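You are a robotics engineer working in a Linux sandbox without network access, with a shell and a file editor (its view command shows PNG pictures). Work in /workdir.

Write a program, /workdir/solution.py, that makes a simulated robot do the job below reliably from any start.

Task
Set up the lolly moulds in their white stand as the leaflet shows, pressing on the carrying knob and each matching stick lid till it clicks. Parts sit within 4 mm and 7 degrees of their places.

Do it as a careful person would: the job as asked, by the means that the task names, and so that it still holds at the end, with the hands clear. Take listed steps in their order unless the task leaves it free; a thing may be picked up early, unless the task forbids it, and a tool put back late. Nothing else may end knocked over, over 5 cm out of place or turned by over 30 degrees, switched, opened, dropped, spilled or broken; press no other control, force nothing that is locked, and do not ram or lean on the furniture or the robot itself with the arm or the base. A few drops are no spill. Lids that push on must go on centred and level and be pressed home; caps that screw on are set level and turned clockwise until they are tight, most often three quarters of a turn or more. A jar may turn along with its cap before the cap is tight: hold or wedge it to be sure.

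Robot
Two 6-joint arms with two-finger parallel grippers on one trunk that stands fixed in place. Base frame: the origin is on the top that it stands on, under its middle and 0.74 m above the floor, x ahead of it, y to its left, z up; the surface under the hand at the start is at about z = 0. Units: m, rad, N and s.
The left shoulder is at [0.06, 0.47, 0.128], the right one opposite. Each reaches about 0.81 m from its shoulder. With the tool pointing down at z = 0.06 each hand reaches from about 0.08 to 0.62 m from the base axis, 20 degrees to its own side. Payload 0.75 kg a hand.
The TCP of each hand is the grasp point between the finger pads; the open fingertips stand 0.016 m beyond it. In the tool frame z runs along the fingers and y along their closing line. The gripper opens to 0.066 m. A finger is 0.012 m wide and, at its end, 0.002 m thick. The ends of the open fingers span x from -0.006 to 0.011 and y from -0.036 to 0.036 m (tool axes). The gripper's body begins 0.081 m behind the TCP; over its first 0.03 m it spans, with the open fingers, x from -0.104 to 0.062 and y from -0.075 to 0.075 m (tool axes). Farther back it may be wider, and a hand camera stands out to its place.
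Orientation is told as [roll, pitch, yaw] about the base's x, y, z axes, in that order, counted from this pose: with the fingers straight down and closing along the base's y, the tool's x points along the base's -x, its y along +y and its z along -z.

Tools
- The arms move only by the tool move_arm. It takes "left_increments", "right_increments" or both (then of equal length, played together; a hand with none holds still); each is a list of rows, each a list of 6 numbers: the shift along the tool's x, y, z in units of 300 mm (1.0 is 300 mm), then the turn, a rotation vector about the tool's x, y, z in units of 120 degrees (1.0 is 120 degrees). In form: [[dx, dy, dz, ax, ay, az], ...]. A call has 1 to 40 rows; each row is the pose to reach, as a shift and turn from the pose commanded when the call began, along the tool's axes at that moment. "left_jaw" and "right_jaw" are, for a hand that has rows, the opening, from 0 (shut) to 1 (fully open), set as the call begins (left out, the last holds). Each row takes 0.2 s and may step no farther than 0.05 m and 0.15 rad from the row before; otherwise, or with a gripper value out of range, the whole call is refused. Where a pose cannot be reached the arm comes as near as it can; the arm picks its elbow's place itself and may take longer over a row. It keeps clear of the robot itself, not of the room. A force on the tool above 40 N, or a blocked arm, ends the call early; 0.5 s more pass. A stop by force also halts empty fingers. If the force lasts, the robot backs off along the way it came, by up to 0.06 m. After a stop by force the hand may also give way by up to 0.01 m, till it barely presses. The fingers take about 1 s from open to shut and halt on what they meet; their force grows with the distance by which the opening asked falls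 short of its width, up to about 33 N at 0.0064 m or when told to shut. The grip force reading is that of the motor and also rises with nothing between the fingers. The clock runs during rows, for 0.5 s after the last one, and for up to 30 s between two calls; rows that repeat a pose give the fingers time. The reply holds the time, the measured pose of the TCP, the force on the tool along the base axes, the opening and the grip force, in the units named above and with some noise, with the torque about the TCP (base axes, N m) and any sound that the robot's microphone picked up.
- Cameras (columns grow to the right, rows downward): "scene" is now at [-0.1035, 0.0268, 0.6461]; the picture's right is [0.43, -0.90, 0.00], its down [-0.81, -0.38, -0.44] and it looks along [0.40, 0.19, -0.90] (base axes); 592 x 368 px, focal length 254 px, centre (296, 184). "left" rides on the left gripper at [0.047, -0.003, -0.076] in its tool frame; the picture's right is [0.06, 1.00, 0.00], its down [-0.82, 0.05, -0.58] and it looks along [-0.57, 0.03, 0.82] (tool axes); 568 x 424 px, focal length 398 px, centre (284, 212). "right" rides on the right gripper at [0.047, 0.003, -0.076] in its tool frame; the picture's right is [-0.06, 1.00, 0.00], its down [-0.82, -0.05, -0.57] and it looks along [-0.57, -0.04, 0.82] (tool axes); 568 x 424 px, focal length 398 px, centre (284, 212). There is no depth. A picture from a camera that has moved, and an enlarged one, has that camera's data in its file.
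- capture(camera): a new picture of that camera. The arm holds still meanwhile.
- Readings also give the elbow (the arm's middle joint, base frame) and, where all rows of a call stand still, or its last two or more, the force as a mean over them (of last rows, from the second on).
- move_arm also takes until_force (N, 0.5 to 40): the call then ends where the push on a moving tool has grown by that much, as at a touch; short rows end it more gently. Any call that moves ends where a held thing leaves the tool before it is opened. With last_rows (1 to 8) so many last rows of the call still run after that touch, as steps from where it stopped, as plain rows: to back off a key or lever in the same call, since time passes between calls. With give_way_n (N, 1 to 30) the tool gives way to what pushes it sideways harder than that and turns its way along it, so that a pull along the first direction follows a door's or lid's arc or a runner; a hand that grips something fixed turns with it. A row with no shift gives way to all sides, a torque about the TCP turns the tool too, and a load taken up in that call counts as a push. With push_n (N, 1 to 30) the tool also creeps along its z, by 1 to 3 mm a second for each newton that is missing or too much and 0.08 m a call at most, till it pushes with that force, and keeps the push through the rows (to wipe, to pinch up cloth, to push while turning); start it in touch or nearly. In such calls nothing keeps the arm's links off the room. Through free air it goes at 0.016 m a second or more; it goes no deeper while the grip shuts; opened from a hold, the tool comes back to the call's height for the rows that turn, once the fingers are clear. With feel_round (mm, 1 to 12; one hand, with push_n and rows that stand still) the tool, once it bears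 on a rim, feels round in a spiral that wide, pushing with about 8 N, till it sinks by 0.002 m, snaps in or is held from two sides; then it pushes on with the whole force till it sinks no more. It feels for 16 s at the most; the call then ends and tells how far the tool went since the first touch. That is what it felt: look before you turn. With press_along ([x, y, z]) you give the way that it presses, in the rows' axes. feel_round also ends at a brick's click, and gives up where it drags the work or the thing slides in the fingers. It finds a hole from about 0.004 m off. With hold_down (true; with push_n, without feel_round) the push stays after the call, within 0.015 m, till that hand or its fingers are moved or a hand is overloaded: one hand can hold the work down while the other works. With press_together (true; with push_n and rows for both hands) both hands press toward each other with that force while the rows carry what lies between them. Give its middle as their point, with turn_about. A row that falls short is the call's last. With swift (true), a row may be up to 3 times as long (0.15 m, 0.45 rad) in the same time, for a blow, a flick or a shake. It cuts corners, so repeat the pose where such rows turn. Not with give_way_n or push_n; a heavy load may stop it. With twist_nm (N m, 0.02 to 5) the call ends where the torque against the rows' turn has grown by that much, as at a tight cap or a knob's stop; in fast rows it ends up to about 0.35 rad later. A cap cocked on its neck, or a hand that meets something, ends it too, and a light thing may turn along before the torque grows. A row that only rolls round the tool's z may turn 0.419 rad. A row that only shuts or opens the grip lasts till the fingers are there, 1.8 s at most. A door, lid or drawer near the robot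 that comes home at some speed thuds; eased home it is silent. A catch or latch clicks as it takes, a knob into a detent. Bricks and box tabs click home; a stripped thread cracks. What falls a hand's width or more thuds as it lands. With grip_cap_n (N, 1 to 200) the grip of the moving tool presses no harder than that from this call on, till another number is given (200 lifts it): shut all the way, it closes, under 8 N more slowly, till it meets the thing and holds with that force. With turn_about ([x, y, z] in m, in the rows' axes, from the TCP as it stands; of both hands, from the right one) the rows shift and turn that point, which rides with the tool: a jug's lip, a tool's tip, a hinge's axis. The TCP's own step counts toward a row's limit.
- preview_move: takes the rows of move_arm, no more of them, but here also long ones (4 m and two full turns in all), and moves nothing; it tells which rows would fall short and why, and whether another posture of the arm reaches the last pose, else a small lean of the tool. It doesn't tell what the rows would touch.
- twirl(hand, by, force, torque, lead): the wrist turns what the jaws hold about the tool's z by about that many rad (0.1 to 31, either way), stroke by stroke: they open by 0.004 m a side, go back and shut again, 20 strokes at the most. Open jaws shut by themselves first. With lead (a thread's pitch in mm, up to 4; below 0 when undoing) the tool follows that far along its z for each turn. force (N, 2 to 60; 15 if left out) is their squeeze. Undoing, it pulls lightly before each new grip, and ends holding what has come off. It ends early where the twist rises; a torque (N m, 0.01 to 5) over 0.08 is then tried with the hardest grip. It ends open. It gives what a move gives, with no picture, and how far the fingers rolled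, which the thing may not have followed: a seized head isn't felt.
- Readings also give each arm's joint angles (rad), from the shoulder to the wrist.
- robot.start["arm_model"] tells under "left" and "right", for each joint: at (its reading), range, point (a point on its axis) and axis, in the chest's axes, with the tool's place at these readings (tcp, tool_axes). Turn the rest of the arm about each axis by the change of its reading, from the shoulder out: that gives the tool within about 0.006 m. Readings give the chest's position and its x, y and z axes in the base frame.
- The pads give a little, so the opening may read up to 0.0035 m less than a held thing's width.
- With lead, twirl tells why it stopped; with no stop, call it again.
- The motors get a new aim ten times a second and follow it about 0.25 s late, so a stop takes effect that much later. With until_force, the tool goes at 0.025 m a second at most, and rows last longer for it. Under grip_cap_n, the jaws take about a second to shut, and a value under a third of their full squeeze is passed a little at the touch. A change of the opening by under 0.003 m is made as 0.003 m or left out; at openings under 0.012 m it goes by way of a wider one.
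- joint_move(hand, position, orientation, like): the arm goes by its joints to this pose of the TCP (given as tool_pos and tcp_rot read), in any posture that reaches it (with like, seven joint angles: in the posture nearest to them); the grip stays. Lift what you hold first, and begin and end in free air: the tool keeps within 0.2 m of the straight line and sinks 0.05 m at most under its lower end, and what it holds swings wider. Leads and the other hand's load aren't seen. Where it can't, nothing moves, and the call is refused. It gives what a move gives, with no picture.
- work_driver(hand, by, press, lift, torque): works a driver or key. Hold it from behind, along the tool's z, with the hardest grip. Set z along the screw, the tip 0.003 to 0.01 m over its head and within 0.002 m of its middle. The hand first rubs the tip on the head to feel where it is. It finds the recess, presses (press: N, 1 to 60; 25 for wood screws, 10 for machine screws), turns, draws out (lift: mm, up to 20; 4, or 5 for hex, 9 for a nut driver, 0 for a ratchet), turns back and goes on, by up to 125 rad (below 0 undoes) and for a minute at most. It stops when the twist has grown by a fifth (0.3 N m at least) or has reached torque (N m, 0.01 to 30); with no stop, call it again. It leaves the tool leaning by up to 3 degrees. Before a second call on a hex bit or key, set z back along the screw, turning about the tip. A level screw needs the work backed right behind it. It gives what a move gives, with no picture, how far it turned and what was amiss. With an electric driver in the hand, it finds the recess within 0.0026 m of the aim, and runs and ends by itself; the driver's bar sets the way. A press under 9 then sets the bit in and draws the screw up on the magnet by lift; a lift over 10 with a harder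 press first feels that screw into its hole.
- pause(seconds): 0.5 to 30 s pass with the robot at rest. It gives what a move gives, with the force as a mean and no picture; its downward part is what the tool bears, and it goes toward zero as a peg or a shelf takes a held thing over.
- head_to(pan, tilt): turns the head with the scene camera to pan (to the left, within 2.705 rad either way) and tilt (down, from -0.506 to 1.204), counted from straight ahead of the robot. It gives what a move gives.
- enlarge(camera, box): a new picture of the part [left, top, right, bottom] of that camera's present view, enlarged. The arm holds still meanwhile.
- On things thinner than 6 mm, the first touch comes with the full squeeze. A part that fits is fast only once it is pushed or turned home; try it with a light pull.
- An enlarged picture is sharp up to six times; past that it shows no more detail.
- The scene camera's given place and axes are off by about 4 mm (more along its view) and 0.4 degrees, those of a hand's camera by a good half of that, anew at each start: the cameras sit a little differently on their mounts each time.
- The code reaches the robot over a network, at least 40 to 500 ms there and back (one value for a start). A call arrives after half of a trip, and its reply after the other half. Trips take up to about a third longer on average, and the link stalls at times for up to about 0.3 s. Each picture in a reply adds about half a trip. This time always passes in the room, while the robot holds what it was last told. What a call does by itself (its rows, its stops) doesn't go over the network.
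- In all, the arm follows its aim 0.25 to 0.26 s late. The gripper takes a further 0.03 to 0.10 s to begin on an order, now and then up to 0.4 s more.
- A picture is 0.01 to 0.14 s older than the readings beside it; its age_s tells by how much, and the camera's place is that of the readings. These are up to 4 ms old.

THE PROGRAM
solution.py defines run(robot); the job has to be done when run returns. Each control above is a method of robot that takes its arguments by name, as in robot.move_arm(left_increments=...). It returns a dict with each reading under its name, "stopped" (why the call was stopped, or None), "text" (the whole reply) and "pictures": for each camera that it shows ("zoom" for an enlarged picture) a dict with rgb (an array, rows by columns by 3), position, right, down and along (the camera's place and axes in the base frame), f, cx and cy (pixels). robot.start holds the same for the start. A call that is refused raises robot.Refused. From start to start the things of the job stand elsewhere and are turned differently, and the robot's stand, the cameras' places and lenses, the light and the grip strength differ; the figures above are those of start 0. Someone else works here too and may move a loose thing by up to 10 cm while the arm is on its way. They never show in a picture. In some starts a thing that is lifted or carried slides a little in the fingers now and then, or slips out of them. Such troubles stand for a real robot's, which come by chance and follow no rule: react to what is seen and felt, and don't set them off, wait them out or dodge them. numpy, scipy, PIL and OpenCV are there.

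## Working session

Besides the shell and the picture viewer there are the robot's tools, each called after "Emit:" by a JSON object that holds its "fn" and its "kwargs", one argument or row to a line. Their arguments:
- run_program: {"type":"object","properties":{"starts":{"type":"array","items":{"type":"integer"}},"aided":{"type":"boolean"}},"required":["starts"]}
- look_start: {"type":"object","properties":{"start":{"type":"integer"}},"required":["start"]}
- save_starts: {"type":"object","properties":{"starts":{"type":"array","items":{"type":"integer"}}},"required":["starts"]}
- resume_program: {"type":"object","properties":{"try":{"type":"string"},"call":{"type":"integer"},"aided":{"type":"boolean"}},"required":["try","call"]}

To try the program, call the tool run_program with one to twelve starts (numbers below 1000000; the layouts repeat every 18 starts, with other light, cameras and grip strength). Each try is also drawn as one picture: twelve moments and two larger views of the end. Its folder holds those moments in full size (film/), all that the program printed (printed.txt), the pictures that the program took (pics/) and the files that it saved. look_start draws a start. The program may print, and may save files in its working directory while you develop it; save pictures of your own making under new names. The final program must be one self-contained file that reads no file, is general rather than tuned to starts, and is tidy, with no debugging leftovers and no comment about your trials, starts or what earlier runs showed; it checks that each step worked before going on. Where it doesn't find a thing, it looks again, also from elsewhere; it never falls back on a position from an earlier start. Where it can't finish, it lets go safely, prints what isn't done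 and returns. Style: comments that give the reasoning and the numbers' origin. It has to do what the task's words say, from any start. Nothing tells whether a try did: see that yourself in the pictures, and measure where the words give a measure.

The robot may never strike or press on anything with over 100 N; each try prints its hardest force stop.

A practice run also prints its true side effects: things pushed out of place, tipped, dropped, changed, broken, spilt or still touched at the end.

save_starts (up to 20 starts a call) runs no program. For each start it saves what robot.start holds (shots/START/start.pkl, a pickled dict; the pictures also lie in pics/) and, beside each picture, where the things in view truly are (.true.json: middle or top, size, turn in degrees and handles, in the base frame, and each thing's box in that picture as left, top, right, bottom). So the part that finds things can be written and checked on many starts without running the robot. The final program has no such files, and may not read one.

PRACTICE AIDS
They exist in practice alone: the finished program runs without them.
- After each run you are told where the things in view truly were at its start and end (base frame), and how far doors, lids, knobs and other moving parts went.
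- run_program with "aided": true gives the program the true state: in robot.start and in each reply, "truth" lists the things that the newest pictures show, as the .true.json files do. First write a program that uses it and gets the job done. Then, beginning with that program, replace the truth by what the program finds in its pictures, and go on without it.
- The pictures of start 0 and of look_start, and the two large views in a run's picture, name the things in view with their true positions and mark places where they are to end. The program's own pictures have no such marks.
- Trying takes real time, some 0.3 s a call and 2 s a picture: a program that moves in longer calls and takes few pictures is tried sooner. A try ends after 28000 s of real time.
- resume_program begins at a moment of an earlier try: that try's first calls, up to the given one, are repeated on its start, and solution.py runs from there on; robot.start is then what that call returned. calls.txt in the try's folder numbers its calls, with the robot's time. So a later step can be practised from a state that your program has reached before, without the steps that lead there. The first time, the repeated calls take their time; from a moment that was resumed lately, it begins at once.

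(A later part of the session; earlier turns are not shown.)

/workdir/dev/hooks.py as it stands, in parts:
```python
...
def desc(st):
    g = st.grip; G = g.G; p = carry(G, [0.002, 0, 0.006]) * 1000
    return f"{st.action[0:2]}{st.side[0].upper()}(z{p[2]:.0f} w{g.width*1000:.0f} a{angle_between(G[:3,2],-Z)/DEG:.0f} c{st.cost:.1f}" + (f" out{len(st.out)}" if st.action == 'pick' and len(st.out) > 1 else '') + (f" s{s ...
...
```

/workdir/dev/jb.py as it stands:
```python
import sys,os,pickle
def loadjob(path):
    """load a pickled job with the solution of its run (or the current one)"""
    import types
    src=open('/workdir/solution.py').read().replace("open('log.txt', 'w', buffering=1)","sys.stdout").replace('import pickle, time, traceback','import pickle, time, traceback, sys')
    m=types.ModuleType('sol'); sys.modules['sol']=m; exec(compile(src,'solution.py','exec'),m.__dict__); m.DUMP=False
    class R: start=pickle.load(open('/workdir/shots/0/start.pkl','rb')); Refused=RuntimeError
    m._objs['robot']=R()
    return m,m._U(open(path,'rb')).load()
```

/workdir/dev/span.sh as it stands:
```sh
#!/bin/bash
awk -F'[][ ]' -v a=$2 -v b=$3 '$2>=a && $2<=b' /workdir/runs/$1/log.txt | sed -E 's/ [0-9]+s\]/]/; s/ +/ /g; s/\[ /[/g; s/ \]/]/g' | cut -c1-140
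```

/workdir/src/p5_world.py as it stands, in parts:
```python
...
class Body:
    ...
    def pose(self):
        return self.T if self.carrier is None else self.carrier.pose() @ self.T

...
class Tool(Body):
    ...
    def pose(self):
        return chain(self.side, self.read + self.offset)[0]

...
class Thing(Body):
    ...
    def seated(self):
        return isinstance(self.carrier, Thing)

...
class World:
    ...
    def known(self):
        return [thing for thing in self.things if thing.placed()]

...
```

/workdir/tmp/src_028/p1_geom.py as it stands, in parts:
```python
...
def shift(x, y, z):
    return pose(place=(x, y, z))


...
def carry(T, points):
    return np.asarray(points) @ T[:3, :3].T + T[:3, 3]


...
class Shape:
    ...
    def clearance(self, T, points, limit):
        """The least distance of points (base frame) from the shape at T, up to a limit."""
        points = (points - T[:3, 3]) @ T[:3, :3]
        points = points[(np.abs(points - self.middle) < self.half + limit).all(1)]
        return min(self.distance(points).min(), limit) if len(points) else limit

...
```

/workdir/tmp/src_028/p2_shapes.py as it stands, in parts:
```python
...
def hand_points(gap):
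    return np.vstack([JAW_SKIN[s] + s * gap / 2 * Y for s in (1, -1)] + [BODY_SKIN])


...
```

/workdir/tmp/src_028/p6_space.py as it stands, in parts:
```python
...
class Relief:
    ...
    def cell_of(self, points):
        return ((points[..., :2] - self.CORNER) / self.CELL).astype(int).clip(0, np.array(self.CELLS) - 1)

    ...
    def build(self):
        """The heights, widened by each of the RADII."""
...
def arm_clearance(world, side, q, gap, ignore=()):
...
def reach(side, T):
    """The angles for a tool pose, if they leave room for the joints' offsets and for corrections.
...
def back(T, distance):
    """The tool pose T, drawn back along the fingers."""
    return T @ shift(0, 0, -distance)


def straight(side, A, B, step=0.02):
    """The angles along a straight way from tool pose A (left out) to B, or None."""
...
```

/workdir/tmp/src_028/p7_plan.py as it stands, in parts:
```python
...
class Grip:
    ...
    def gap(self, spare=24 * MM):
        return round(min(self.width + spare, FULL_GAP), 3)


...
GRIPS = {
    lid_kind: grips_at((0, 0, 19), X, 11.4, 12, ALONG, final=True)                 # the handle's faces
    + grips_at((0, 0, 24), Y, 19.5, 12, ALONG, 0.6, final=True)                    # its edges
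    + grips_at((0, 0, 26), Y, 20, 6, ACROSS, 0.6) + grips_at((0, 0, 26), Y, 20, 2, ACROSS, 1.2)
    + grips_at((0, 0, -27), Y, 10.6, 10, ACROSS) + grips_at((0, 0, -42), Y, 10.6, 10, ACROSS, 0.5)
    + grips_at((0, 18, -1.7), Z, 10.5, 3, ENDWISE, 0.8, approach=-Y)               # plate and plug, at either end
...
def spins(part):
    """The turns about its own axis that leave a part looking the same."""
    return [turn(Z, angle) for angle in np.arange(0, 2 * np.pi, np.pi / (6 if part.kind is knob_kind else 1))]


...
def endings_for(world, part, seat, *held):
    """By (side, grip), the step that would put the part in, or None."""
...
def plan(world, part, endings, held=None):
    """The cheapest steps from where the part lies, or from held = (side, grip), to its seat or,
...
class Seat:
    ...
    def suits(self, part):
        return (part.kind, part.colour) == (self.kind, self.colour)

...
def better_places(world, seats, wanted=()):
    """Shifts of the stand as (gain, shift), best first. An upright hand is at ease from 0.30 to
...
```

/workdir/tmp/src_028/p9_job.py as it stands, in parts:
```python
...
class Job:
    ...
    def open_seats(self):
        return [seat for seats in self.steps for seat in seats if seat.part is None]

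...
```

Emit:
{"fn": "run_program", "kwargs": {
  "starts": [43,44,45,46,47,48,49,50,51,52,53,54]
}}

```text
start 43: the program ran to its end; ended at 1128 s after 862 calls; force stops 0; side effects: none; picture: runs/028_start43/film.png
truly, at the start (base frame, m): lolly stand middle [0.353, 0.22, 0.032], turned -90.0 degrees; pink lolly mould middle [0.208, 0.301, 0.043], turned -91.0 degrees; yellow lolly mould middle [0.192, 0.239, 0.043], turned -123.0 degrees; teal lolly mould middle [0.352, 0.535, 0.043], turned -75.0 degrees; teal lolly mould middle [0.349, 0.364, 0.043], turned -174.0 degrees; yellow lolly mould middle [0.421, 0.44, 0.043], turned -59.0 degrees; pink lolly mould middle [0.204, 0.417, 0.043], turned -107.0 degrees; pink stick lid middle [0.419, -0.117, 0.017], turned 41.0 degrees; yellow stick lid middle [0.485, 0.202, 0.017], turned -70.0 degrees; teal stick lid middle [0.166, -0.059, 0.017], turned 9.0 degrees; teal stick lid middle [0.273, 0.1, 0.017], turned 109.0 degrees; yellow stick lid middle [0.419, -0.044, 0.017], turned -157.0 degrees; pink stick lid middle [0.189, 0.148, 0.017], turned -127.0 degrees; carrying knob middle [0.236, -0.074, 0.013], turned -70.0 degrees; press base middle [0.353, -0.5, 0.02], turned -90.0 degrees; guide post middle [0.413, -0.302, 0.099], turned -90.0 degrees
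truly, at the end (base frame, m): lolly stand middle [0.343, 0.224, 0.032], turned -89.0 degrees; pink lolly mould middle [0.298, 0.274, 0.049], turned -89.0 degrees; yellow lolly mould middle [0.3, 0.223, 0.049], turned -88.0 degrees; teal lolly mould middle [0.385, 0.276, 0.049], turned -89.0 degrees; teal lolly mould middle [0.301, 0.172, 0.049], turned -89.0 degrees; yellow lolly mould middle [0.386, 0.224, 0.049], turned 92.0 degrees; pink lolly mould middle [0.387, 0.174, 0.049], turned -88.0 degrees; pink stick lid middle [0.387, 0.174, 0.085], turned 92.0 degrees; yellow stick lid middle [0.3, 0.223, 0.085], turned -88.0 degrees; teal stick lid middle [0.385, 0.276, 0.085], turned 92.0 degrees; teal stick lid middle [0.301, 0.172, 0.085], turned -89.0 degrees; yellow stick lid middle [0.386, 0.224, 0.085], turned 92.0 degrees; pink stick lid middle [0.298, 0.274, 0.085], turned 92.0 degrees; carrying knob middle [0.343, 0.224, 0.102], turned -97.0 degrees; guide post middle [0.413, -0.302, 0.099], turned -90.0 degrees; press base middle [0.353, -0.5, 0.02], turned -90.0 degrees
The knob, the six moulds and their lids are in place.

start 44: the program ran to its end; ended at 1012 s after 754 calls; force stops 0; side effects: none; picture: runs/028_start44/film.png
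truly, at the start (base frame, m): lolly stand middle [0.32, 0.15, 0.032], turned -2.0 degrees; pink lolly mould middle [0.158, 0.363, 0.043], turned -18.0 degrees; yellow lolly mould middle [0.382, 0.366, 0.043], turned 77.0 degrees; teal lolly mould middle [0.326, 0.305, 0.043], turned 92.0 degrees; teal lolly mould middle [0.144, 0.133, 0.043], turned -94.0 degrees; yellow lolly mould middle [0.191, 0.221, 0.043], turned 92.0 degrees; pink lolly mould middle [0.115, -0.001, 0.043], turned 79.0 degrees; pink stick lid middle [0.093, 0.184, 0.017], turned -32.0 degrees; yellow stick lid middle [0.382, -0.177, 0.021], turned -124.0 degrees; teal stick lid middle [0.211, -0.194, 0.017], turned -18.0 degrees; teal stick lid middle [0.237, -0.032, 0.017], turned 17.0 degrees; yellow stick lid middle [0.305, -0.168, 0.022], turned -97.0 degrees; pink stick lid middle [0.064, -0.129, 0.017], turned 162.0 degrees; carrying knob middle [0.411, -0.283, 0.014], turned 123.0 degrees; drying holder middle [0.272, -0.124, 0.035], turned -91.0 degrees; lolly set leaflet middle [0.566, 0.055, 0.133], turned -88.0 degrees
truly, at the end (base frame, m): lolly stand middle [0.319, 0.156, 0.032], turned -1.0 degrees; pink lolly mould middle [0.37, 0.197, 0.049], turned -1.0 degrees; yellow lolly mould middle [0.317, 0.113, 0.049], turned -1.0 degrees; teal lolly mould middle [0.269, 0.201, 0.049], turned 179.0 degrees; teal lolly mould middle [0.367, 0.112, 0.049], turned -1.0 degrees; yellow lolly mould middle [0.321, 0.199, 0.049], turned -1.0 degrees; pink lolly mould middle [0.269, 0.115, 0.049], turned -1.0 degrees; pink stick lid middle [0.37, 0.197, 0.085], turned 179.0 degrees; yellow stick lid middle [0.317, 0.113, 0.085], turned -1.0 degrees; teal stick lid middle [0.269,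 0.201, 0.085], turned -1.0 degrees; teal stick lid middle [0.367, 0.112, 0.085], turned -1.0 degrees; yellow stick lid middle [0.321, 0.199, 0.085], turned 179.0 degrees; pink stick lid middle [0.269, 0.115, 0.085], turned 0.0 degrees; carrying knob middle [0.319, 0.156, 0.102], turned -48.0 degrees; guide post middle [0.363, -0.452, 0.099], turned -90.0 degrees; guide post middle [0.363, -0.388, 0.099], turned -90.0 degrees
The knob, the six moulds and their lids are in place.

start 45: the program ran to its end; ended at 2058 s after 1196 calls; force stops 0; side effects: none; picture: runs/028_start45/film.png
truly, at the start (base frame, m): lolly stand middle [0.37, -0.017, 0.032], turned -173.0 degrees; pink lolly mould middle [0.073, 0.247, 0.043], turned -139.0 degrees; yellow lolly mould middle [0.057, 0.324, 0.043], turned 93.0 degrees; teal lolly mould middle [0.325, 0.125, 0.043], turned -107.0 degrees; teal lolly mould middle [0.158, 0.288, 0.043], turned -106.0 degrees; yellow lolly mould middle [0.432, 0.157, 0.043], turned -33.0 degrees; pink lolly mould middle [0.22, 0.026, 0.043], turned 21.0 degrees; pink stick lid middle [0.204, -0.283, 0.017], turned -27.0 degrees; yellow stick lid middle [0.116, -0.111, 0.017], turned 53.0 degrees; teal stick lid middle [0.105, 0.121, 0.017], turned 170.0 degrees; teal stick lid middle [0.32, -0.211, 0.015], turned 88.0 degrees; yellow stick lid middle [0.161, 0.022, 0.017], turned -14.0 degrees; pink stick lid middle [0.372, -0.294, 0.017], turned -50.0 degrees; carrying knob middle [0.274, -0.288, 0.013], turned 47.0 degrees; drying holder middle [0.289, -0.164, 0.035], turned -88.0 degrees; guide post middle [0.363, -0.438, 0.099], turned -90.0 degrees
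truly, at the end (base frame, m): lolly stand middle [0.315, -0.019, 0.032], turned 180.0 degrees; pink lolly mould middle [0.365, 0.024, 0.049], turned -1.0 degrees; yellow lolly mould middle [0.315, 0.024, 0.049], turned 179.0 degrees; teal lolly mould middle [0.264, 0.025, 0.049], turned 0.0 degrees; teal lolly mould middle [0.364, -0.062, 0.049], turned -1.0 degrees; yellow lolly mould middle [0.314, -0.062, 0.049], turned 0.0 degrees; pink lolly mould middle [0.265, -0.061, 0.049], turned 0.0 degrees; pink stick lid middle [0.265, -0.061, 0.085], turned 180.0 degrees; yellow stick lid middle [0.315, 0.024, 0.085], turned -1.0 degrees; teal stick lid middle [0.364, -0.062, 0.085], turned 180.0 degrees; teal stick lid middle [0.264, 0.025, 0.085], turned 179.0 degrees; yellow stick lid middle [0.314, -0.062, 0.085], turned 180.0 degrees; pink stick lid middle [0.365, 0.024, 0.085], turned 179.0 degrees; carrying knob middle [0.315, -0.019, 0.102], turned 133.0 degrees; guide post middle [0.363, -0.438, 0.099], turned -90.0 degrees; guide post middle [0.363, -0.502, 0.099], turned -90.0 degrees
The knob, the six moulds and their lids are in place.

start 46: the program ran to its end; ended at 970 s after 745 calls; force stops 0; side effects: none; picture: runs/028_start46/film.png
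truly, at the start (base frame, m): lolly stand middle [0.36, 0.092, 0.032], turned 153.0 degrees; pink lolly mould middle [0.202, 0.202, 0.043], turned 70.0 degrees; yellow lolly mould middle [0.198, 0.104, 0.043], turned -47.0 degrees; teal lolly mould middle [0.26, 0.288, 0.043], turned -36.0 degrees; teal lolly mould middle [0.557, 0.262, 0.043], turned -75.0 degrees; yellow lolly mould middle [0.329, 0.286, 0.043], turned -65.0 degrees; pink lolly mould middle [0.399, 0.276, 0.043], turned -34.0 degrees; pink stick lid middle [0.178, -0.246, 0.017], turned 159.0 degrees; yellow stick lid middle [0.411, -0.225, 0.017], turned 176.0 degrees; teal stick lid middle [0.137, -0.157, 0.017], turned -115.0 degrees; teal stick lid middle [0.456, -0.148, 0.017], turned -52.0 degrees; yellow stick lid middle [0.116, -0.043, 0.017], turned 106.0 degrees; pink stick lid middle [0.334, -0.11, 0.064], turned 20.0 degrees; carrying knob middle [0.296, -0.228, 0.014], turned 48.0 degrees; drying holder middle [0.314, -0.117, 0.035], turned -70.0 degrees; lolly set leaflet middle [0.632, -0.017, 0.133], turned -91.0 degrees
truly, at the end (base frame, m): lolly stand middle [0.353, 0.093, 0.032], turned 155.0 degrees; pink lolly mould middle [0.288, 0.075, 0.049], turned -25.0 degrees; yellow lolly mould middle [0.336, 0.054, 0.049], turned -24.0 degrees; teal lolly mould middle [0.326, 0.154, 0.049], turned 155.0 degrees; teal lolly mould middle [0.382, 0.034, 0.049], turned -25.0 degrees; yellow lolly mould middle [0.371, 0.132, 0.049], turned 155.0 degrees; pink lolly mould middle [0.416, 0.111, 0.049], turned -25.0 degrees; pink stick lid middle [0.288, 0.075, 0.085], turned -24.0 degrees; yellow stick lid middle [0.336, 0.054, 0.085], turned -25.0 degrees; teal stick lid middle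 [0.326, 0.154, 0.085], turned 155.0 degrees; teal stick lid middle [0.382, 0.034, 0.085], turned 156.0 degrees; yellow stick lid middle [0.371, 0.132, 0.085], turned 155.0 degrees; pink stick lid middle [0.416, 0.111, 0.085], turned -25.0 degrees; carrying knob middle [0.353, 0.093, 0.102], turned 65.0 degrees; guide post middle [0.413, -0.452, 0.099], turned -90.0 degrees; guide post middle [0.413, -0.388, 0.099], turned -90.0 degrees
The knob, the six moulds and their lids are in place.

start 47: the program ran to its end; ended at 3113 s after 1624 calls; force stops 0; side effects: none; picture: runs/028_start47/film.png
truly, at the start (base frame, m): lolly stand middle [0.113, 0.164, 0.032], turned 172.0 degrees; pink lolly mould middle [0.247, 0.088, 0.043], turned 179.0 degrees; yellow lolly mould middle [0.185, -0.081, 0.043], turned 138.0 degrees; teal lolly mould middle [0.413, 0.309, 0.043], turned 11.0 degrees; teal lolly mould middle [0.112, 0.027, 0.043], turned 128.0 degrees; yellow lolly mould middle [0.391, 0.235, 0.043], turned -37.0 degrees; pink lolly mould middle [0.266, 0.212, 0.043], turned -54.0 degrees; pink stick lid middle [0.381, 0.088, 0.017], turned -145.0 degrees; yellow stick lid middle [0.421, -0.009, 0.017], turned 163.0 degrees; teal stick lid middle [0.094, -0.163, 0.017], turned 177.0 degrees; teal stick lid middle [0.279, -0.106, 0.015], turned -137.0 degrees; yellow stick lid middle [0.252, -0.278, 0.017], turned -35.0 degrees; pink stick lid middle [0.449, -0.238, 0.017], turned 170.0 degrees; carrying knob middle [0.379, -0.252, 0.013], turned -103.0 degrees; drying holder middle [0.308, -0.17, 0.035], turned -90.0 degrees; lolly set leaflet middle [0.577, 0.02, 0.133], turned -90.0 degrees
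truly, at the end (base frame, m): lolly stand middle [0.126, 0.15, 0.032], turned 173.0 degrees; pink lolly mould middle [0.18, 0.185, 0.049], turned -7.0 degrees; yellow lolly mould middle [0.131, 0.193, 0.049], turned -6.0 degrees; teal lolly mould middle [0.171, 0.101, 0.049], turned -7.0 degrees; teal lolly mould middle [0.189, -0.027, 0.043], turned 180.0 degrees; yellow lolly mould middle [0.122, 0.107, 0.049], turned -7.0 degrees; pink lolly mould middle [0.072, 0.112, 0.049], turned -7.0 degrees; pink stick lid middle [0.381, 0.088, 0.017], turned -145.0 degrees; yellow stick lid middle [0.421, -0.009, 0.017], turned 163.0 degrees; teal stick lid middle [0.094, -0.163, 0.017], turned 177.0 degrees; teal stick lid middle [0.279, -0.106, 0.015], turned -137.0 degrees; yellow stick lid middle [0.252, -0.278, 0.017], turned -35.0 degrees; pink stick lid middle [0.449, -0.238, 0.017], turned 170.0 degrees; carrying knob middle [0.126, 0.15, 0.102], turned 132.0 degrees; guide post middle [0.363, -0.438, 0.099], turned -90.0 degrees; guide post middle [0.363, -0.502, 0.099], turned -90.0 degrees
Not finished, because it takes too many attempts. Not in place: teal mould, teal lid, yellow lid, pink lid, pink lid, yellow lid, teal lid.

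start 48: the program ran to its end; ended at 1487 s after 953 calls; force stops 0; side effects: none; picture: runs/028_start48/film.png
truly, at the start (base frame, m): lolly stand middle [0.282, -0.019, 0.032], turned 96.0 degrees; pink lolly mould middle [0.275, 0.166, 0.043], turned 61.0 degrees; yellow lolly mould middle [0.105, 0.204, 0.043], turned -57.0 degrees; teal lolly mould middle [0.288, 0.288, 0.043], turned 127.0 degrees; teal lolly mould middle [0.13, 0.049, 0.043], turned 46.0 degrees; yellow lolly mould middle [0.424, 0.01, 0.043], turned 77.0 degrees; pink lolly mould middle [0.181, 0.282, 0.043], turned 139.0 degrees; pink stick lid middle [0.288, -0.268, 0.017], turned -48.0 degrees; yellow stick lid middle [0.415, -0.258, 0.017], turned 35.0 degrees; teal stick lid middle [0.171, -0.1, 0.017], turned -25.0 degrees; teal stick lid middle [0.319, -0.35, 0.017], turned -159.0 degrees; yellow stick lid middle [0.183, -0.31, 0.017], turned 168.0 degrees; pink stick lid middle [0.122, -0.233, 0.017], turned -26.0 degrees; carrying knob middle [0.201, -0.264, 0.013], turned -65.0 degrees; drying holder middle [0.296, -0.174, 0.035], turned -87.0 degrees; lolly set leaflet middle [0.584, 0.031, 0.133], turned -90.0 degrees
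truly, at the end (base frame, m): lolly stand middle [0.273, -0.006, 0.032], turned 97.0 degrees; pink lolly mould middle [0.321, -0.05, 0.049], turned 97.0 degrees; yellow lolly mould middle [0.315, -0.001, 0.049], turned 97.0 degrees; teal lolly mould middle [0.235, -0.061, 0.049], turned -83.0 degrees; teal lolly mould middle [0.31, 0.048, 0.049], turned -83.0 degrees; yellow lolly mould middle [0.231, -0.012, 0.049], turned 96.0 degrees; pink lolly mould middle [0.224, 0.039, 0.049], turned -83.0 degrees; pink stick lid middle [0.224, 0.039, 0.085], turned 97.0 degrees; yellow stick lid middle [0.231, -0.012, 0.085], turned 96.0 degrees; teal stick lid middle [0.31, 0.048, 0.085], turned 97.0 degrees; teal stick lid middle [0.235, -0.061, 0.085], turned 97.0 degrees; yellow stick lid middle [0.315, -0.001, 0.085], turned 97.0 degrees; pink stick lid middle [0.321, -0.05, 0.085], turned -84.0 degrees; carrying knob middle [0.273, -0.006, 0.102], turned 57.0 degrees; guide post middle [0.363, -0.438, 0.099], turned -90.0 degrees; guide post middle [0.363, -0.502, 0.099], turned -90.0 degrees
The knob, the six moulds and their lids are in place.

start 49: the program ran to its end; ended at 1044 s after 743 calls; force stops 0; side effects: none; picture: runs/028_start49/film.png
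truly, at the start (base frame, m): lolly stand middle [0.379, 0.212, 0.032], turned -156.0 degrees; pink lolly mould middle [0.147, 0.309, 0.043], turned 96.0 degrees; yellow lolly mould middle [0.1, 0.186, 0.043], turned -80.0 degrees; teal lolly mould middle [0.255, 0.06, 0.043], turned 85.0 degrees; teal lolly mould middle [0.155, 0.113, 0.043], turned 26.0 degrees; yellow lolly mould middle [0.27, 0.414, 0.043], turned -141.0 degrees; pink lolly mould middle [0.422, 0.399, 0.043], turned -176.0 degrees; pink stick lid middle [0.471, -0.047, 0.014], turned -161.0 degrees; yellow stick lid middle [0.372, -0.22, 0.017], turned -99.0 degrees; teal stick lid middle [0.329, -0.278, 0.017], turned -73.0 degrees; teal stick lid middle [0.456, -0.21, 0.017], turned -140.0 degrees; yellow stick lid middle [0.194, -0.015, 0.017], turned 4.0 degrees; pink stick lid middle [0.326, -0.041, 0.017], turned 66.0 degrees; carrying knob middle [0.282, -0.185, 0.014], turned -18.0 degrees; drying holder middle [0.338, -0.122, 0.035], turned -93.0 degrees; lolly set leaflet middle [0.617, 0.052, 0.133], turned -93.0 degrees
truly, at the end (base frame, m): lolly stand middle [0.365, 0.219, 0.032], turned -152.0 degrees; pink lolly mould middle [0.388, 0.279, 0.049], turned -152.0 degrees; yellow lolly mould middle [0.386, 0.181, 0.049], turned 28.0 degrees; teal lolly mould middle [0.428, 0.204, 0.049], turned 28.0 degrees; teal lolly mould middle [0.301, 0.234, 0.049], turned 28.0 degrees; yellow lolly mould middle [0.344, 0.257, 0.049], turned 28.0 degrees; pink lolly mould middle [0.341, 0.158, 0.049], turned 28.0 degrees; pink stick lid middle [0.388, 0.279, 0.085], turned -152.0 degrees; yellow stick lid middle [0.386, 0.181, 0.085], turned 29.0 degrees; teal stick lid middle [0.428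, 0.204, 0.085], turned 29.0 degrees; teal stick lid middle [0.301, 0.234, 0.085], turned 28.0 degrees; yellow stick lid middle [0.344, 0.257, 0.085], turned -152.0 degrees; pink stick lid middle [0.341, 0.158, 0.085], turned 29.0 degrees; carrying knob middle [0.365, 0.219, 0.102], turned -149.0 degrees; guide post middle [0.413, -0.452, 0.099], turned -90.0 degrees; guide post middle [0.413, -0.388, 0.099], turned -90.0 degrees
The knob, the six moulds and their lids are in place.

start 50: the program ran to its end; ended at 1195 s after 856 calls; force stops 0; side effects: none; picture: runs/028_start50/film.png
truly, at the start (base frame, m): lolly stand middle [0.215, 0.151, 0.032], turned -27.0 degrees; pink lolly mould middle [0.364, 0.306, 0.043], turned -97.0 degrees; yellow lolly mould middle [0.438, 0.407, 0.043], turned -149.0 degrees; teal lolly mould middle [0.364, 0.227, 0.043], turned 2.0 degrees; teal lolly mould middle [0.636, 0.431, 0.043], turned -171.0 degrees; yellow lolly mould middle [0.375, 0.365, 0.043], turned -166.0 degrees; pink lolly mould middle [0.369, 0.122, 0.043], turned -36.0 degrees; pink stick lid middle [0.168, -0.004, 0.017], turned 130.0 degrees; yellow stick lid middle [0.461, 0.054, 0.017], turned 23.0 degrees; teal stick lid middle [0.282, -0.088, 0.015], turned 128.0 degrees; teal stick lid middle [0.231, -0.131, 0.017], turned -13.0 degrees; yellow stick lid middle [0.387, 0.061, 0.017], turned 96.0 degrees; pink stick lid middle [0.423, -0.142, 0.017], turned 167.0 degrees; carrying knob middle [0.493, -0.186, 0.014], turned -174.0 degrees; drying holder middle [0.35, -0.024, 0.035], turned -89.0 degrees; guide post middle [0.413, -0.288, 0.099], turned -90.0 degrees
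truly, at the end (base frame, m): lolly stand middle [0.206, 0.151, 0.032], turned -27.0 degrees; pink lolly mould middle [0.142, 0.136, 0.049], turned 152.0 degrees; yellow lolly mould middle [0.225, 0.19, 0.049], turned -27.0 degrees; teal lolly mould middle [0.229, 0.089, 0.049], turned 153.0 degrees; teal lolly mould middle [0.182, 0.213, 0.049], turned 152.0 degrees; yellow lolly mould middle [0.186, 0.112, 0.049], turned -27.0 degrees; pink lolly mould middle [0.27, 0.167, 0.049], turned -27.0 degrees; pink stick lid middle [0.27, 0.167, 0.085], turned 153.0 degrees; yellow stick lid middle [0.225, 0.19, 0.085], turned -27.0 degrees; teal stick lid middle [0.182, 0.213, 0.085], turned -27.0 degrees; teal stick lid middle [0.229, 0.089, 0.085], turned -27.0 degrees; yellow stick lid middle [0.186, 0.112, 0.085], turned -28.0 degrees; pink stick lid middle [0.142, 0.136, 0.085], turned 153.0 degrees; carrying knob middle [0.206, 0.151, 0.102], turned 154.0 degrees; guide post middle [0.413, -0.352, 0.099], turned -90.0 degrees; guide post middle [0.413, -0.288, 0.099], turned -90.0 degrees
The knob, the six moulds and their lids are in place.

start 51: the program ran to its end; ended at 1234 s after 794 calls; force stops 0; side effects: none; picture: runs/028_start51/film.png
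truly, at the start (base frame, m): lolly stand middle [0.414, 0.222, 0.032], turned -174.0 degrees; pink lolly mould middle [0.29, 0.448, 0.043], turned 75.0 degrees; yellow lolly mould middle [0.259, 0.158, 0.043], turned 119.0 degrees; teal lolly mould middle [0.446, 0.489, 0.043], turned -174.0 degrees; teal lolly mould middle [0.397, 0.389, 0.043], turned -6.0 degrees; yellow lolly mould middle [0.173, 0.255, 0.043], turned -9.0 degrees; pink lolly mould middle [0.328, 0.358, 0.043], turned -25.0 degrees; pink stick lid middle [0.208, 0.034, 0.017], turned -2.0 degrees; yellow stick lid middle [0.196, 0.186, 0.017], turned -18.0 degrees; teal stick lid middle [0.265, 0.231, 0.017], turned -91.0 degrees; teal stick lid middle [0.248, -0.13, 0.017], turned -139.0 degrees; yellow stick lid middle [0.496, 0.052, 0.017], turned -46.0 degrees; pink stick lid middle [0.446, -0.143, 0.017], turned 153.0 degrees; carrying knob middle [0.356, -0.132, 0.014], turned -93.0 degrees; guide post middle [0.413, -0.352, 0.099], turned -90.0 degrees; press base middle [0.353, -0.55, 0.02], turned -90.0 degrees
truly, at the end (base frame, m): lolly stand middle [0.429, 0.211, 0.032], turned -170.0 degrees; pink lolly mould middle [0.469, 0.262, 0.049], turned -170.0 degrees; yellow lolly mould middle [0.42, 0.252, 0.049], turned 10.0 degrees; teal lolly mould middle [0.373, 0.245, 0.049], turned 10.0 degrees; teal lolly mould middle [0.486, 0.178, 0.049], turned -170.0 degrees; yellow lolly mould middle [0.436, 0.169, 0.049], turned -170.0 degrees; pink lolly mould middle [0.388, 0.161, 0.049], turned 10.0 degrees; pink stick lid middle [0.469, 0.262, 0.085], turned -170.0 degrees; yellow stick lid middle [0.436, 0.169, 0.085], turned -170.0 degrees; teal stick lid middle [0.373,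 0.245, 0.085], turned -170.0 degrees; teal stick lid middle [0.486, 0.178, 0.085], turned 10.0 degrees; yellow stick lid middle [0.42, 0.252, 0.085], turned -170.0 degrees; pink stick lid middle [0.388, 0.161, 0.085], turned 10.0 degrees; carrying knob middle [0.429, 0.211, 0.102], turned 71.0 degrees; guide post middle [0.413, -0.352, 0.099], turned -90.0 degrees; guide post middle [0.413, -0.288, 0.099], turned -90.0 degrees
The knob, the six moulds and their lids are in place.

start 52: the program ran to its end; ended at 1303 s after 891 calls; force stops 0; side effects: none; picture: runs/028_start52/film.png
truly, at the start (base frame, m): lolly stand middle [0.418, 0.089, 0.032], turned -172.0 degrees; pink lolly mould middle [0.277, 0.329, 0.043], turned 122.0 degrees; yellow lolly mould middle [0.109, 0.133, 0.043], turned 12.0 degrees; teal lolly mould middle [0.601, 0.327, 0.043], turned -132.0 degrees; teal lolly mould middle [0.433, 0.288, 0.043], turned 121.0 degrees; yellow lolly mould middle [0.486, 0.222, 0.043], turned -172.0 degrees; pink lolly mould middle [0.186, 0.056, 0.043], turned -87.0 degrees; pink stick lid middle [0.223, 0.165, 0.017], turned -169.0 degrees; yellow stick lid middle [0.405, -0.234, 0.017], turned -113.0 degrees; teal stick lid middle [0.238, -0.018, 0.017], turned 1.0 degrees; teal stick lid middle [0.48, -0.061, 0.017], turned 65.0 degrees; yellow stick lid middle [0.405, -0.03, 0.016], turned 91.0 degrees; pink stick lid middle [0.264, -0.234, 0.017], turned -142.0 degrees; carrying knob middle [0.092, -0.081, 0.014], turned -103.0 degrees; drying holder middle [0.358, -0.12, 0.035], turned -90.0 degrees; guide post middle [0.413, -0.388, 0.099], turned -90.0 degrees
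truly, at the end (base frame, m): lolly stand middle [0.393, 0.094, 0.032], turned -171.0 degrees; pink lolly mould middle [0.436, 0.145, 0.049], turned 8.0 degrees; yellow lolly mould middle [0.399, 0.051, 0.049], turned -171.0 degrees; teal lolly mould middle [0.337, 0.129, 0.049], turned -171.0 degrees; teal lolly mould middle [0.449, 0.059, 0.049], turned -171.0 degrees; yellow lolly mould middle [0.386, 0.137, 0.049], turned 8.0 degrees; pink lolly mould middle [0.349, 0.043, 0.049], turned 9.0 degrees; pink stick lid middle [0.436, 0.145, 0.085], turned -171.0 degrees; yellow stick lid middle [0.399, 0.051, 0.085], turned 10.0 degrees; teal stick lid middle [0.449, 0.059, 0.085], turned 10.0 degrees; teal stick lid middle [0.337, 0.129, 0.085], turned 8.0 degrees; yellow stick lid middle [0.386, 0.137, 0.085], turned 9.0 degrees; pink stick lid middle [0.349, 0.043, 0.085], turned 10.0 degrees; carrying knob middle [0.393, 0.094, 0.102], turned 64.0 degrees; guide post middle [0.413, -0.452, 0.099], turned -90.0 degrees; guide post middle [0.413, -0.388, 0.099], turned -90.0 degrees
The knob, the six moulds and their lids are in place.

start 53: the program ran to its end; ended at 1018 s after 774 calls; force stops 0; side effects: none; picture: runs/028_start53/film.png
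truly, at the start (base frame, m): lolly stand middle [0.39, 0.099, 0.032], turned 88.0 degrees; pink lolly mould middle [0.37, 0.405, 0.043], turned -93.0 degrees; yellow lolly mould middle [0.144, 0.227, 0.043], turned -159.0 degrees; teal lolly mould middle [0.174, 0.378, 0.043], turned -119.0 degrees; teal lolly mould middle [0.261, 0.262, 0.043], turned -115.0 degrees; yellow lolly mould middle [0.465, 0.382, 0.043], turned -98.0 degrees; pink lolly mould middle [0.344, 0.252, 0.043], turned -8.0 degrees; pink stick lid middle [0.264, -0.201, 0.017], turned 104.0 degrees; yellow stick lid middle [0.47, -0.14, 0.015], turned 121.0 degrees; teal stick lid middle [0.161, -0.117, 0.017], turned -67.0 degrees; teal stick lid middle [0.395, -0.155, 0.017], turned -103.0 degrees; yellow stick lid middle [0.23, 0.183, 0.017], turned 133.0 degrees; pink stick lid middle [0.159, 0.028, 0.017], turned 143.0 degrees; carrying knob middle [0.4, -0.215, 0.013], turned -58.0 degrees; guide post middle [0.413, -0.402, 0.099], turned -90.0 degrees; guide post middle [0.413, -0.338, 0.099], turned -90.0 degrees
truly, at the end (base frame, m): lolly stand middle [0.381, 0.099, 0.032], turned 87.0 degrees; pink lolly mould middle [0.42, 0.048, 0.049], turned -93.0 degrees; yellow lolly mould middle [0.337, 0.102, 0.049], turned -93.0 degrees; teal lolly mould middle [0.335, 0.051, 0.049], turned 87.0 degrees; teal lolly mould middle [0.426, 0.147, 0.049], turned -93.0 degrees; yellow lolly mould middle [0.423, 0.096, 0.049], turned 87.0 degrees; pink lolly mould middle [0.34, 0.152, 0.049], turned -92.0 degrees; pink stick lid middle [0.42, 0.048, 0.085], turned 87.0 degrees; yellow stick lid middle [0.423, 0.096, 0.085], turned 87.0 degrees; teal stick lid middle [0.426, 0.147, 0.085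], turned -93.0 degrees; teal stick lid middle [0.335, 0.051, 0.085], turned 88.0 degrees; yellow stick lid middle [0.337, 0.102, 0.085], turned -94.0 degrees; pink stick lid middle [0.34, 0.152, 0.085], turned 88.0 degrees; carrying knob middle [0.381, 0.099, 0.102], turned 169.0 degrees; guide post middle [0.413, -0.402, 0.099], turned -90.0 degrees; guide post middle [0.413, -0.338, 0.099], turned -90.0 degrees
The knob, the six moulds and their lids are in place.

start 54: the program ran to its end; ended at 1330 s after 782 calls; force stops 0; side effects: none; picture: runs/028_start54/film.png
truly, at the start (base frame, m): lolly stand middle [0.334, 0.222, 0.032], turned 6.0 degrees; pink lolly mould middle [0.338, 0.54, 0.043], turned -83.0 degrees; yellow lolly mould middle [0.323, 0.397, 0.043], turned 54.0 degrees; teal lolly mould middle [0.295, 0.339, 0.043], turned -85.0 degrees; teal lolly mould middle [0.465, 0.232, 0.043], turned -152.0 degrees; yellow lolly mould middle [0.212, 0.367, 0.043], turned -15.0 degrees; pink lolly mould middle [0.426, 0.44, 0.043], turned -177.0 degrees; pink stick lid middle [0.288, -0.14, 0.017], turned 86.0 degrees; yellow stick lid middle [0.418, -0.113, 0.017], turned -66.0 degrees; teal stick lid middle [0.157, 0.021, 0.017], turned -58.0 degrees; teal stick lid middle [0.228, -0.061, 0.017], turned -132.0 degrees; yellow stick lid middle [0.327, 0.09, 0.015], turned -74.0 degrees; pink stick lid middle [0.191, 0.124, 0.017], turned -107.0 degrees; carrying knob middle [0.453, 0.098, 0.014], turned -172.0 degrees; press base middle [0.353, -0.5, 0.02], turned -90.0 degrees; guide post middle [0.413, -0.302, 0.099], turned -90.0 degrees
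truly, at the end (base frame, m): lolly stand middle [0.339, 0.229, 0.032], turned 10.0 degrees; pink lolly mould middle [0.298, 0.177, 0.049], turned -170.0 degrees; yellow lolly mould middle [0.333, 0.272, 0.049], turned 10.0 degrees; teal lolly mould middle [0.283, 0.264, 0.049], turned 10.0 degrees; teal lolly mould middle [0.395, 0.195, 0.049], turned -170.0 degrees; yellow lolly mould middle [0.347, 0.188, 0.049], turned 10.0 degrees; pink lolly mould middle [0.381, 0.28, 0.049], turned -170.0 degrees; pink stick lid middle [0.298, 0.177, 0.085], turned 10.0 degrees; yellow stick lid middle [0.347, 0.188, 0.085], turned 11.0 degrees; teal stick lid middle [0.395, 0.195, 0.085], turned -170.0 degrees; teal stick lid middle [0.283, 0.264, 0.085], turned -170.0 degrees; yellow stick lid middle [0.333, 0.272, 0.085], turned 10.0 degrees; pink stick lid middle [0.381, 0.28, 0.085], turned -170.0 degrees; carrying knob middle [0.339, 0.229, 0.102], turned -127.0 degrees; guide post middle [0.413, -0.302, 0.099], turned -90.0 degrees; press base middle [0.353, -0.5, 0.02], turned -90.0 degrees
The knob, the six moulds and their lids are in place.
```

```bash
cd /workdir; python3 dev/summ.py 028_start47 028_start45
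```

```text
== 028_start47 
25 wK piR taL puL .sr ,S in click14
103 tM piL puL .SR in
145 yM piL puL !157:white stand isn't where it was! search163scene[(whitestand,([117,160,34]))] puL .SR in
201 pM piL puL ,s .sR in
265 pM piL puL ,SR in
313 yM piL puLa17 ,s ,SR in
382 CARRY caL(z92 w28 a0 c0.0) [ 0. -0. 0.]
398 tM piR
408 LAY teal mould search416scene[(tealmould,([189,-30,42]))]
416 tM piL
426 LAY teal mould search434scene[(tealmould,([192,-31,42]))]
434 tM piL
442 LAY teal mould search450scene[(tealmould,([189,-32,42]))]
450 tM piL
459 LAY teal mould search467scene[(tealmould,([191,-31,42]))]
467 tM piL
477 LAY teal mould search485scene[(tealmould,([190,-31,42]))]
485 tM piR
495 LAY teal mould search503scene[(tealmould,([189,-30,43]))]
503 tM piL
515 LAY teal mould search523scene[(tealmould,([192,-32,42]))]
523 tM piR
532 LAY teal mould search540scene[(tealmould,([191,-30,42]))]
540 tM piL
550 LAY teal mould search558scene[(tealmould,([192,-30,42]))]
558 tM piR
568 LAY teal mould search576scene[(tealmould,([188,-28,43]))]
576 tM piR
586 LAY teal mould search594scene[(tealmould,([190,-28,42]))]
594 tM piL
604 LAY teal mould search612scene[(tealmould,([190,-32,42]))]
612 tM piR
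622 LAY teal mould search630scene[(tealmould,([190,-30,42]))]
630 tM piR
638 LAY teal mould search646scene[(tealmould,([189,-28,43]))]
646 tM piR
655 LAY teal mould search663scene[(tealmould,([191,-30,42]))]
663 tM piR
672 LAY teal mould search680scene[(tealmould,([190,-27,42]))]
680 tM piR
689 LAY teal mould search697scene[(tealmould,([191,-28,42]))]
697 tM piR
706 LAY teal mould search714scene[(tealmould,([190,-28,42]))]
714 tM piL
727 LAY teal mould search735scene[(tealmould,([192,-33,42]))]
735 tM piL
743 LAY teal mould search751scene[(tealmould,([192,-33,42]))]
751 tM piL
759 LAY teal mould search767scene[(tealmould,([188,-34,42]))]
767 tM piR
778 LAY teal mould search786scene[(tealmould,([193,-28,43]))]
786 tM piL
797 LAY teal mould search805scene[(tealmould,([189,-34,42]))]
805 tM piR
816 LAY teal mould search824scene[(tealmould,([191,-29,42]))]
824 tM piR
836 LAY teal mould search844scene[(tealmould,([190,-29,42]))]
844 tM piL
853 LAY teal mould search861scene[(tealmould,([193,-30,42]))]
861 tM piR
871 LAY teal mould search879scene[(tealmould,([191,-29,42]))]
879 tM piR
890 LAY teal mould search898scene[(tealmould,([190,-28,43]))]
898 tM piR
907 LAY teal mould search915scene[(tealmould,([193,-28,42]))]
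915 tM piR
925 LAY teal mould search933scene[(tealmould,([189,-28,43]))]
933 tM piL
943 LAY teal mould search951scene[(tealmould,([190,-31,42]))]
951 tM piR
961 LAY teal mould search969scene[(tealmould,([192,-29,42]))]
969 tM piL
979 LAY teal mould search987scene[(tealmould,([191,-31,42]))]
987 tM piL
999 LAY teal mould search1007scene[(tealmould,([191,-31,42]))]
1007 tM piL
1016 LAY teal mould search1024scene[(tealmould,([191,-32,43]))]
1024 tM piL
1035 LAY teal mould search1043scene[(tealmould,([189,-32,42]))]
1043 tM piR
1052 LAY teal mould search1060scene[(tealmould,([191,-30,42]))]
1060 tM piR
1069 LAY teal mould search1077scene[(tealmould,([189,-28,42]))]
1077 tM piL
1089 LAY teal mould search1097scene[(tealmould,([190,-31,42]))]
1097 tM piR
1108 LAY teal mould search1116scene[(tealmould,([192,-30,43]))]
1116 tM piL
1126 LAY teal mould search1134scene[(tealmould,([190,-32,42]))]
1134 tM piR
1144 LAY teal mould search1152scene[(tealmould,([192,-29,42]))]
1152 tM piL
1165 LAY teal mould search1173scene[(tealmould,([192,-36,42]))]
1173 tM piR
1185 LAY teal mould search1193scene[(tealmould,([193,-24,42]))]
1193 tM piL
1203 LAY teal mould search1211scene[(tealmould,([191,-30,42]
== 028_start45 
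25 wK piR taL puLa14 .sR in click16
84 tM piL taR puRa15 .s ,SR in
168 yM piL
178 LAY yellow mould search186scene[(yellowmould,([250,272,43]))]
186 yM piL
194 LAY yellow mould search202scene[(yellowmould,([250,272,43]))]
202 yM piL puLa45 !225:thing is in the way of the left hand! puLa45 !239:thing is in the way of the left hand! puLa45 !255:thing is in the way of the left hand! taR taL puLa45 !292:white stand isn't where it was! search298scene[(whitestand,([344,-20,34]))]
298 LAY yellow mould search306scene[(yellowmould,([249,272,43]))]
306 yM piL puLa15 .sr ,s ,s .s ,s !427:yellow mould doesn't find its opening! puLa14 ,s .Sr ,s ,sr ,s !547:yellow mould doesn't find its opening! puLa12 .sR in
587 pM piR puR .SR in
631 pM piL puLa16 ,s ,SR in
696 yM piL puLa46 ,s ,SR in
763 tM piL puL ,sR regain798[-0.2 0.1 0.6] [-0.1 -0. -0.1] in
808 tL piL taR puR .S in click15
864 yL piL taR puR .S in click16
926 pL piR taL taR puR .S in click18
1003 pL piR taL puLa16 .S in click16
1058 yL piR taL puL .S in click16
1118 tL piR taL puL ,S in click16
```

```bash
cd /workdir; export OMP_NUM_THREADS=1; dev/span.sh 028_start47 378 416 | grep -v "mv " | cut -c1-220; ls runs/028_start47/j03* runs/028_start47/j04[01]*; cat > tmp/t10.py <<'E'
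import sys,time; sys.path[:0]=['dev']
from jb import *
import numpy as np, cv2
np.set_printoptions(precision=3,suppress=True)
for f in ('j0378','j0394','j0412'):
  import glob
for f in sorted(glob.glob('runs/028_start47/j0*.pkl'))[13:19]:
    m,job=loadjob(f); w=job.world; np.set_printoptions(precision=3,suppress=True)
    seat=job.open_seats()[0]; print(f,seat,seat.pose()[:3,3],'stand',w.stand.pose()[:3,3],'carries',job.carries, [a.part() and str(a.part()) for a in job.arms.values()])
    part=[t for t in w.known() if seat.suits(t) and not t.seated()][0]
    E=m.endings_for(w,part,seat); print([m.desc(s) for s in E.values() if s])
    if part.carrier is None: print([m.desc(s) for s in m.plan(w,part,E)], m.better_places(w,job.open_seats())[:3])
E
python3 tmp/t10.py
```

```text
[378] look left 2 yellow mould: 0.98 [-0.6 0.2 0.1][0.4 0.9 0.1]
[382] look scene 13 S yellow mould: unseen
[382] CARRY caL(z92 w28 a0 c0.0) [0. -0. 0.]
[384] look left 7 S yellow mould: 0.96 [0.2 0.1 -0.][0.3 -0.3 0.4]
[386] look left 7 S yellow mould: 0.95 [0.1 -0.1 -0.][-0.1 -0.1 0.3]
[390] jaws l 0 -> 26.4
[392] jaws l 0.042 -> 42.3
[394] look left 7 S yellow mould: 1.00 [0. -0.1 -0.][-0.1 -0.1 0.1]
[398] look scene 12 S yellow mould: unseen
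[398] teal mould piR(z75 w24 a0 c1.0 out2) [111. 26. 43.]
[401] look right 7 S teal mould: 0.96 [-0.2 0.2 0.][-0. 0. -0.]
[403] look right 7 S teal mould: 0.98 [-0.1 0. -0.][-0. 0. -0.]
[406] jaws r 0 -> 22.3
[408] look right 3 S teal mould: 0.90 [0.4 0.4 0.8][-0.3 0.6 -0.4]
[408] LAY teal mould
[411] jaws r 0.038 -> 38.3
[416] look scene 12 S 
[416] search scene [('teal mould', array([189., -30., 42.]))]
[416] teal mould piL(z75 w24 a0 c1.0 out2) [189. -30. 42.]
runs/028_start47/j0309.pkl
runs/028_start47/j0326.pkl
runs/028_start47/j0378.pkl
runs/028_start47/j0394.pkl
runs/028_start47/j0408.pkl
runs/028_start47/j0412.pkl
runs/028_start47/j0326.pkl yellow mould [0.119 0.201 0.006] stand [ 0.114  0.159 -0.   ] carries 0 ['yellow mould', None]
['puL(z76 w24 a45 c9.4 s24)', 'puL(z76 w24 a45 c6.8 s12)', 'puL(z75 w24 a30 c6.1 s12)', 'puL(z75 w24 a30 c6.0 s12)', 'puL(z75 w24 a15 c3.8 s12)', 'puL(z75 w24 a15 c4.0)', 'puL(z75 w24 a15 c4.0)', 'puL(z75 w24 a15 c3.8 s12)', 'puL(z75 w24 a30 c6.0 s12)', 'puL(z75 w24 a30 c6.1 s12)', 'puL(z76 w24 a45 c6.8 s12)', 'puL(z76 w24 a45 c9.4 s24)', 'puL(z76 w24 a45 c9.5 s24)', 'puL(z75 w24 a30 c6.6 s24)', 'puL(z75 w24 a30 c6.2 s12)', 'puL(z75 w24 a15 c4.0 s24)', 'puL(z75 w24 a15 c4.5 s12)', 'puL(z75 w24 a15 c4.3)', 'puL(z75 w24 a15 c3.8)', 'puL(z75 w24 a30 c5.2)', 'puL(z75 w24 a30 c5.5)', 'puL(z75 w24 a30 c5.5)', 'puL(z75 w24 a30 c5.2)', 'puL(z75 w24 a15 c3.8)', 'puL(z75 w24 a15 c4.3)', 'puL(z75 w24 a15 c4.5 s12)', 'puL(z75 w24 a15 c4.0 s24)', 'puL(z75 w24 a30 c6.2 s12)', 'puL(z75 w24 a30 c6.6 s24)', 'puL(z76 w24 a45 c9.5 s24)', 'puR(z76 w24 a45 c7.5 s12)', 'puR(z76 w24 a45 c7.5 s12)', 'puR(z76 w24 a45 c8.9 s24)', 'puR(z76 w24 a45 c6.5)', 'puR(z76 w24 a45 c6.5)', 'puR(z76 w24 a45 c8.9 s24)']
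runs/028_start47/j0378.pkl teal mould [0.063 0.214 0.006] stand [ 0.108  0.165 -0.   ] carries 0 [None, None]
[]
['piR(z75 w24 a0 c1.0 out2)', 'laR(z75 w24 a0 c12.0)'] [(np.float64(0.36114764771301866), array([ 0.02, -0.02,  0.  ])), (np.float64(0.2879286296236052), array([-0.02, -0.02,  0.  ])), (np.float64(0.2494942988461719), array([ 0.04, -0.02,  0.  ]))]
runs/028_start47/j0394.pkl teal mould [0.082 0.197 0.006] stand [ 0.126  0.148 -0.   ] carries 1 [None, None]
['puL(z76 w48 a45 c7.7 s24)', 'puL(z76 w48 a45 c7.7 s24)']
['piR(z75 w24 a0 c1.0 out2)', 'laR(z75 w24 a0 c12.0)'] [(np.float64(-0.1520104039664737), array([ 0.02, -0.02,  0.  ])), (np.float64(-0.248315428091471), array([-0.02, -0.02,  0.  ])), (np.float64(-0.27031703080724867), array([0.04, 0.  , 0.  ]))]
runs/028_start47/j0408.pkl teal mould [0.082 0.197 0.006] stand [ 0.126  0.148 -0.   ] carries 1 [None, 'teal mould']
['puL(z76 w48 a45 c7.7 s24)', 'puL(z76 w48 a45 c7.7 s24)']
runs/028_start47/j0412.pkl teal mould [0.082 0.197 0.006] stand [ 0.126  0.148 -0.   ] carries 1 [None, None]Traceback (most recent call last):
  File "/workdir/tmp/t10.py", line 10, in <module>
    part=[t for t in w.known() if seat.suits(t) and not t.seated()][0]
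         ~~~~~~~~~~~~~~~~~~~~~~~~~~~~~~~~~~~~~~~~~~~~~~~~~~~~~~~~~~^^^
IndexError: list index out of range
```

```bash
cd /workdir; export OMP_NUM_THREADS=1; cat > tmp/t10.py <<'E'
import sys,time; sys.path[:0]=['dev']
from jb import *
import numpy as np, cv2
m,job=loadjob('runs/028_start47/j0378.pkl'); w=job.world; np.set_printoptions(precision=3,suppress=True)
seat=job.open_seats()[0]; part=[t for t in w.known() if seat.suits(t) and not t.seated()][0]
w.relief.build()
h=w.relief.heights[:,:,0]; im=cv2.applyColorMap((np.clip(h,0,0.3)/0.3*255).astype(np.uint8),cv2.COLORMAP_JET); im[h<0]=255
for t in w.known():
    for c in w.relief.cell_of(m.carry(t.pose(),t.kind.skin)): im[c[0],c[1]]=(0,0,0)
c=w.relief.cell_of(seat.pose()[:3,3]); cv2.circle(im,(int(c[1]),int(c[0])),3,(255,0,255),-1)
cv2.imwrite('tmp/a.png',cv2.resize(im[::-1,::-1],None,fx=2.5,fy=2.5,interpolation=cv2.INTER_NEAREST))
for g in m.GRIPS[part.kind]:
  if g.final and g.point[1]==0:
    for spin in m.spins(part):
      T=seat.pose()@spin@g.G; q=m.reach('left',T)
      if q is None: print('noreach',round(g.width*1000),T[:3,2]); continue
      pts=m.carry(T,m.hand_points(g.gap(0.014)))
      print(round(g.width*1000),T[:3,2],T[:3,0],'rel %.0f'%(1000*w.relief.clearance(pts)),'all %.0f'%(1000*m.arm_clearance(w,'left',q,g.gap(0.014),(part,))), m.straight('left',T,m.shift(0,0,.064)@T) is None, m.straight('left',T,m.back(T,.06)) is None) if abs(g.G[2,2])>0.9 else 0
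t=time.time(); m.endings_for(w,part,seat); print(time.time()-t)
E
python3 tmp/t10.py
```

```text
noreach 24 [ 0.086  0.702 -0.706]
noreach 24 [ 0.061  0.497 -0.866]
noreach 24 [ 0.032  0.258 -0.966]
24 [-0.032 -0.256 -0.966] [ 0.118  0.959 -0.258] rel 54 all -49 False False
24 [ 0.032  0.258 -0.966] [0.118 0.958 0.26 ] rel 54 all -5 False False
24 [-0.032 -0.256 -0.966] [-0.118 -0.959  0.258] rel 54 all -52 True False
noreach 24 [ 0.     0.001 -1.   ]
24 [ 0.     0.001 -1.   ] [0.122 0.993 0.001] rel 54 all -0 False False
24 [ 0.     0.001 -1.   ] [0.122 0.993 0.001] rel 54 all -0 False False
noreach 24 [ 0.     0.001 -1.   ]
24 [-0.032 -0.256 -0.966] [-0.118 -0.959  0.258] rel 54 all -52 True False
24 [ 0.032  0.258 -0.966] [0.118 0.958 0.26 ] rel 54 all -5 False False
24 [-0.032 -0.256 -0.966] [ 0.118  0.959 -0.258] rel 54 all -49 False False
noreach 24 [ 0.032  0.258 -0.966]
noreach 24 [ 0.061  0.497 -0.866]
noreach 24 [ 0.086  0.702 -0.706]
48 [-0.257  0.033 -0.966] [ 0.959 -0.118 -0.259] rel 54 all -2 False False
48 [ 0.257 -0.031 -0.966] [-0.959  0.118 -0.259] rel 54 all 1 False False
48 [-0.257  0.033 -0.966] [-0.959  0.118  0.259] rel 54 all -6 False False
48 [ 0.257 -0.031 -0.966] [ 0.959 -0.118  0.259] rel 54 all 2 False False
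48 [ 0.     0.001 -1.   ] [ 0.993 -0.122 -0.   ] rel 54 all -2 False False
48 [ 0.     0.001 -1.   ] [-0.993  0.122  0.   ] rel 54 all -2 False False
48 [ 0.     0.001 -1.   ] [-0.993  0.122  0.   ] rel 54 all -2 False False
48 [ 0.     0.001 -1.   ] [ 0.993 -0.122 -0.   ] rel 54 all -2 False False
48 [ 0.257 -0.031 -0.966] [ 0.959 -0.118  0.259] rel 54 all 2 False False
48 [-0.257  0.033 -0.966] [-0.959  0.118  0.259] rel 54 all -6 False False
48 [ 0.257 -0.031 -0.966] [-0.959  0.118 -0.259] rel 54 all 1 False False
48 [-0.257  0.033 -0.966] [ 0.959 -0.118 -0.259] rel 54 all -2 False False
3.5274956226348877
```

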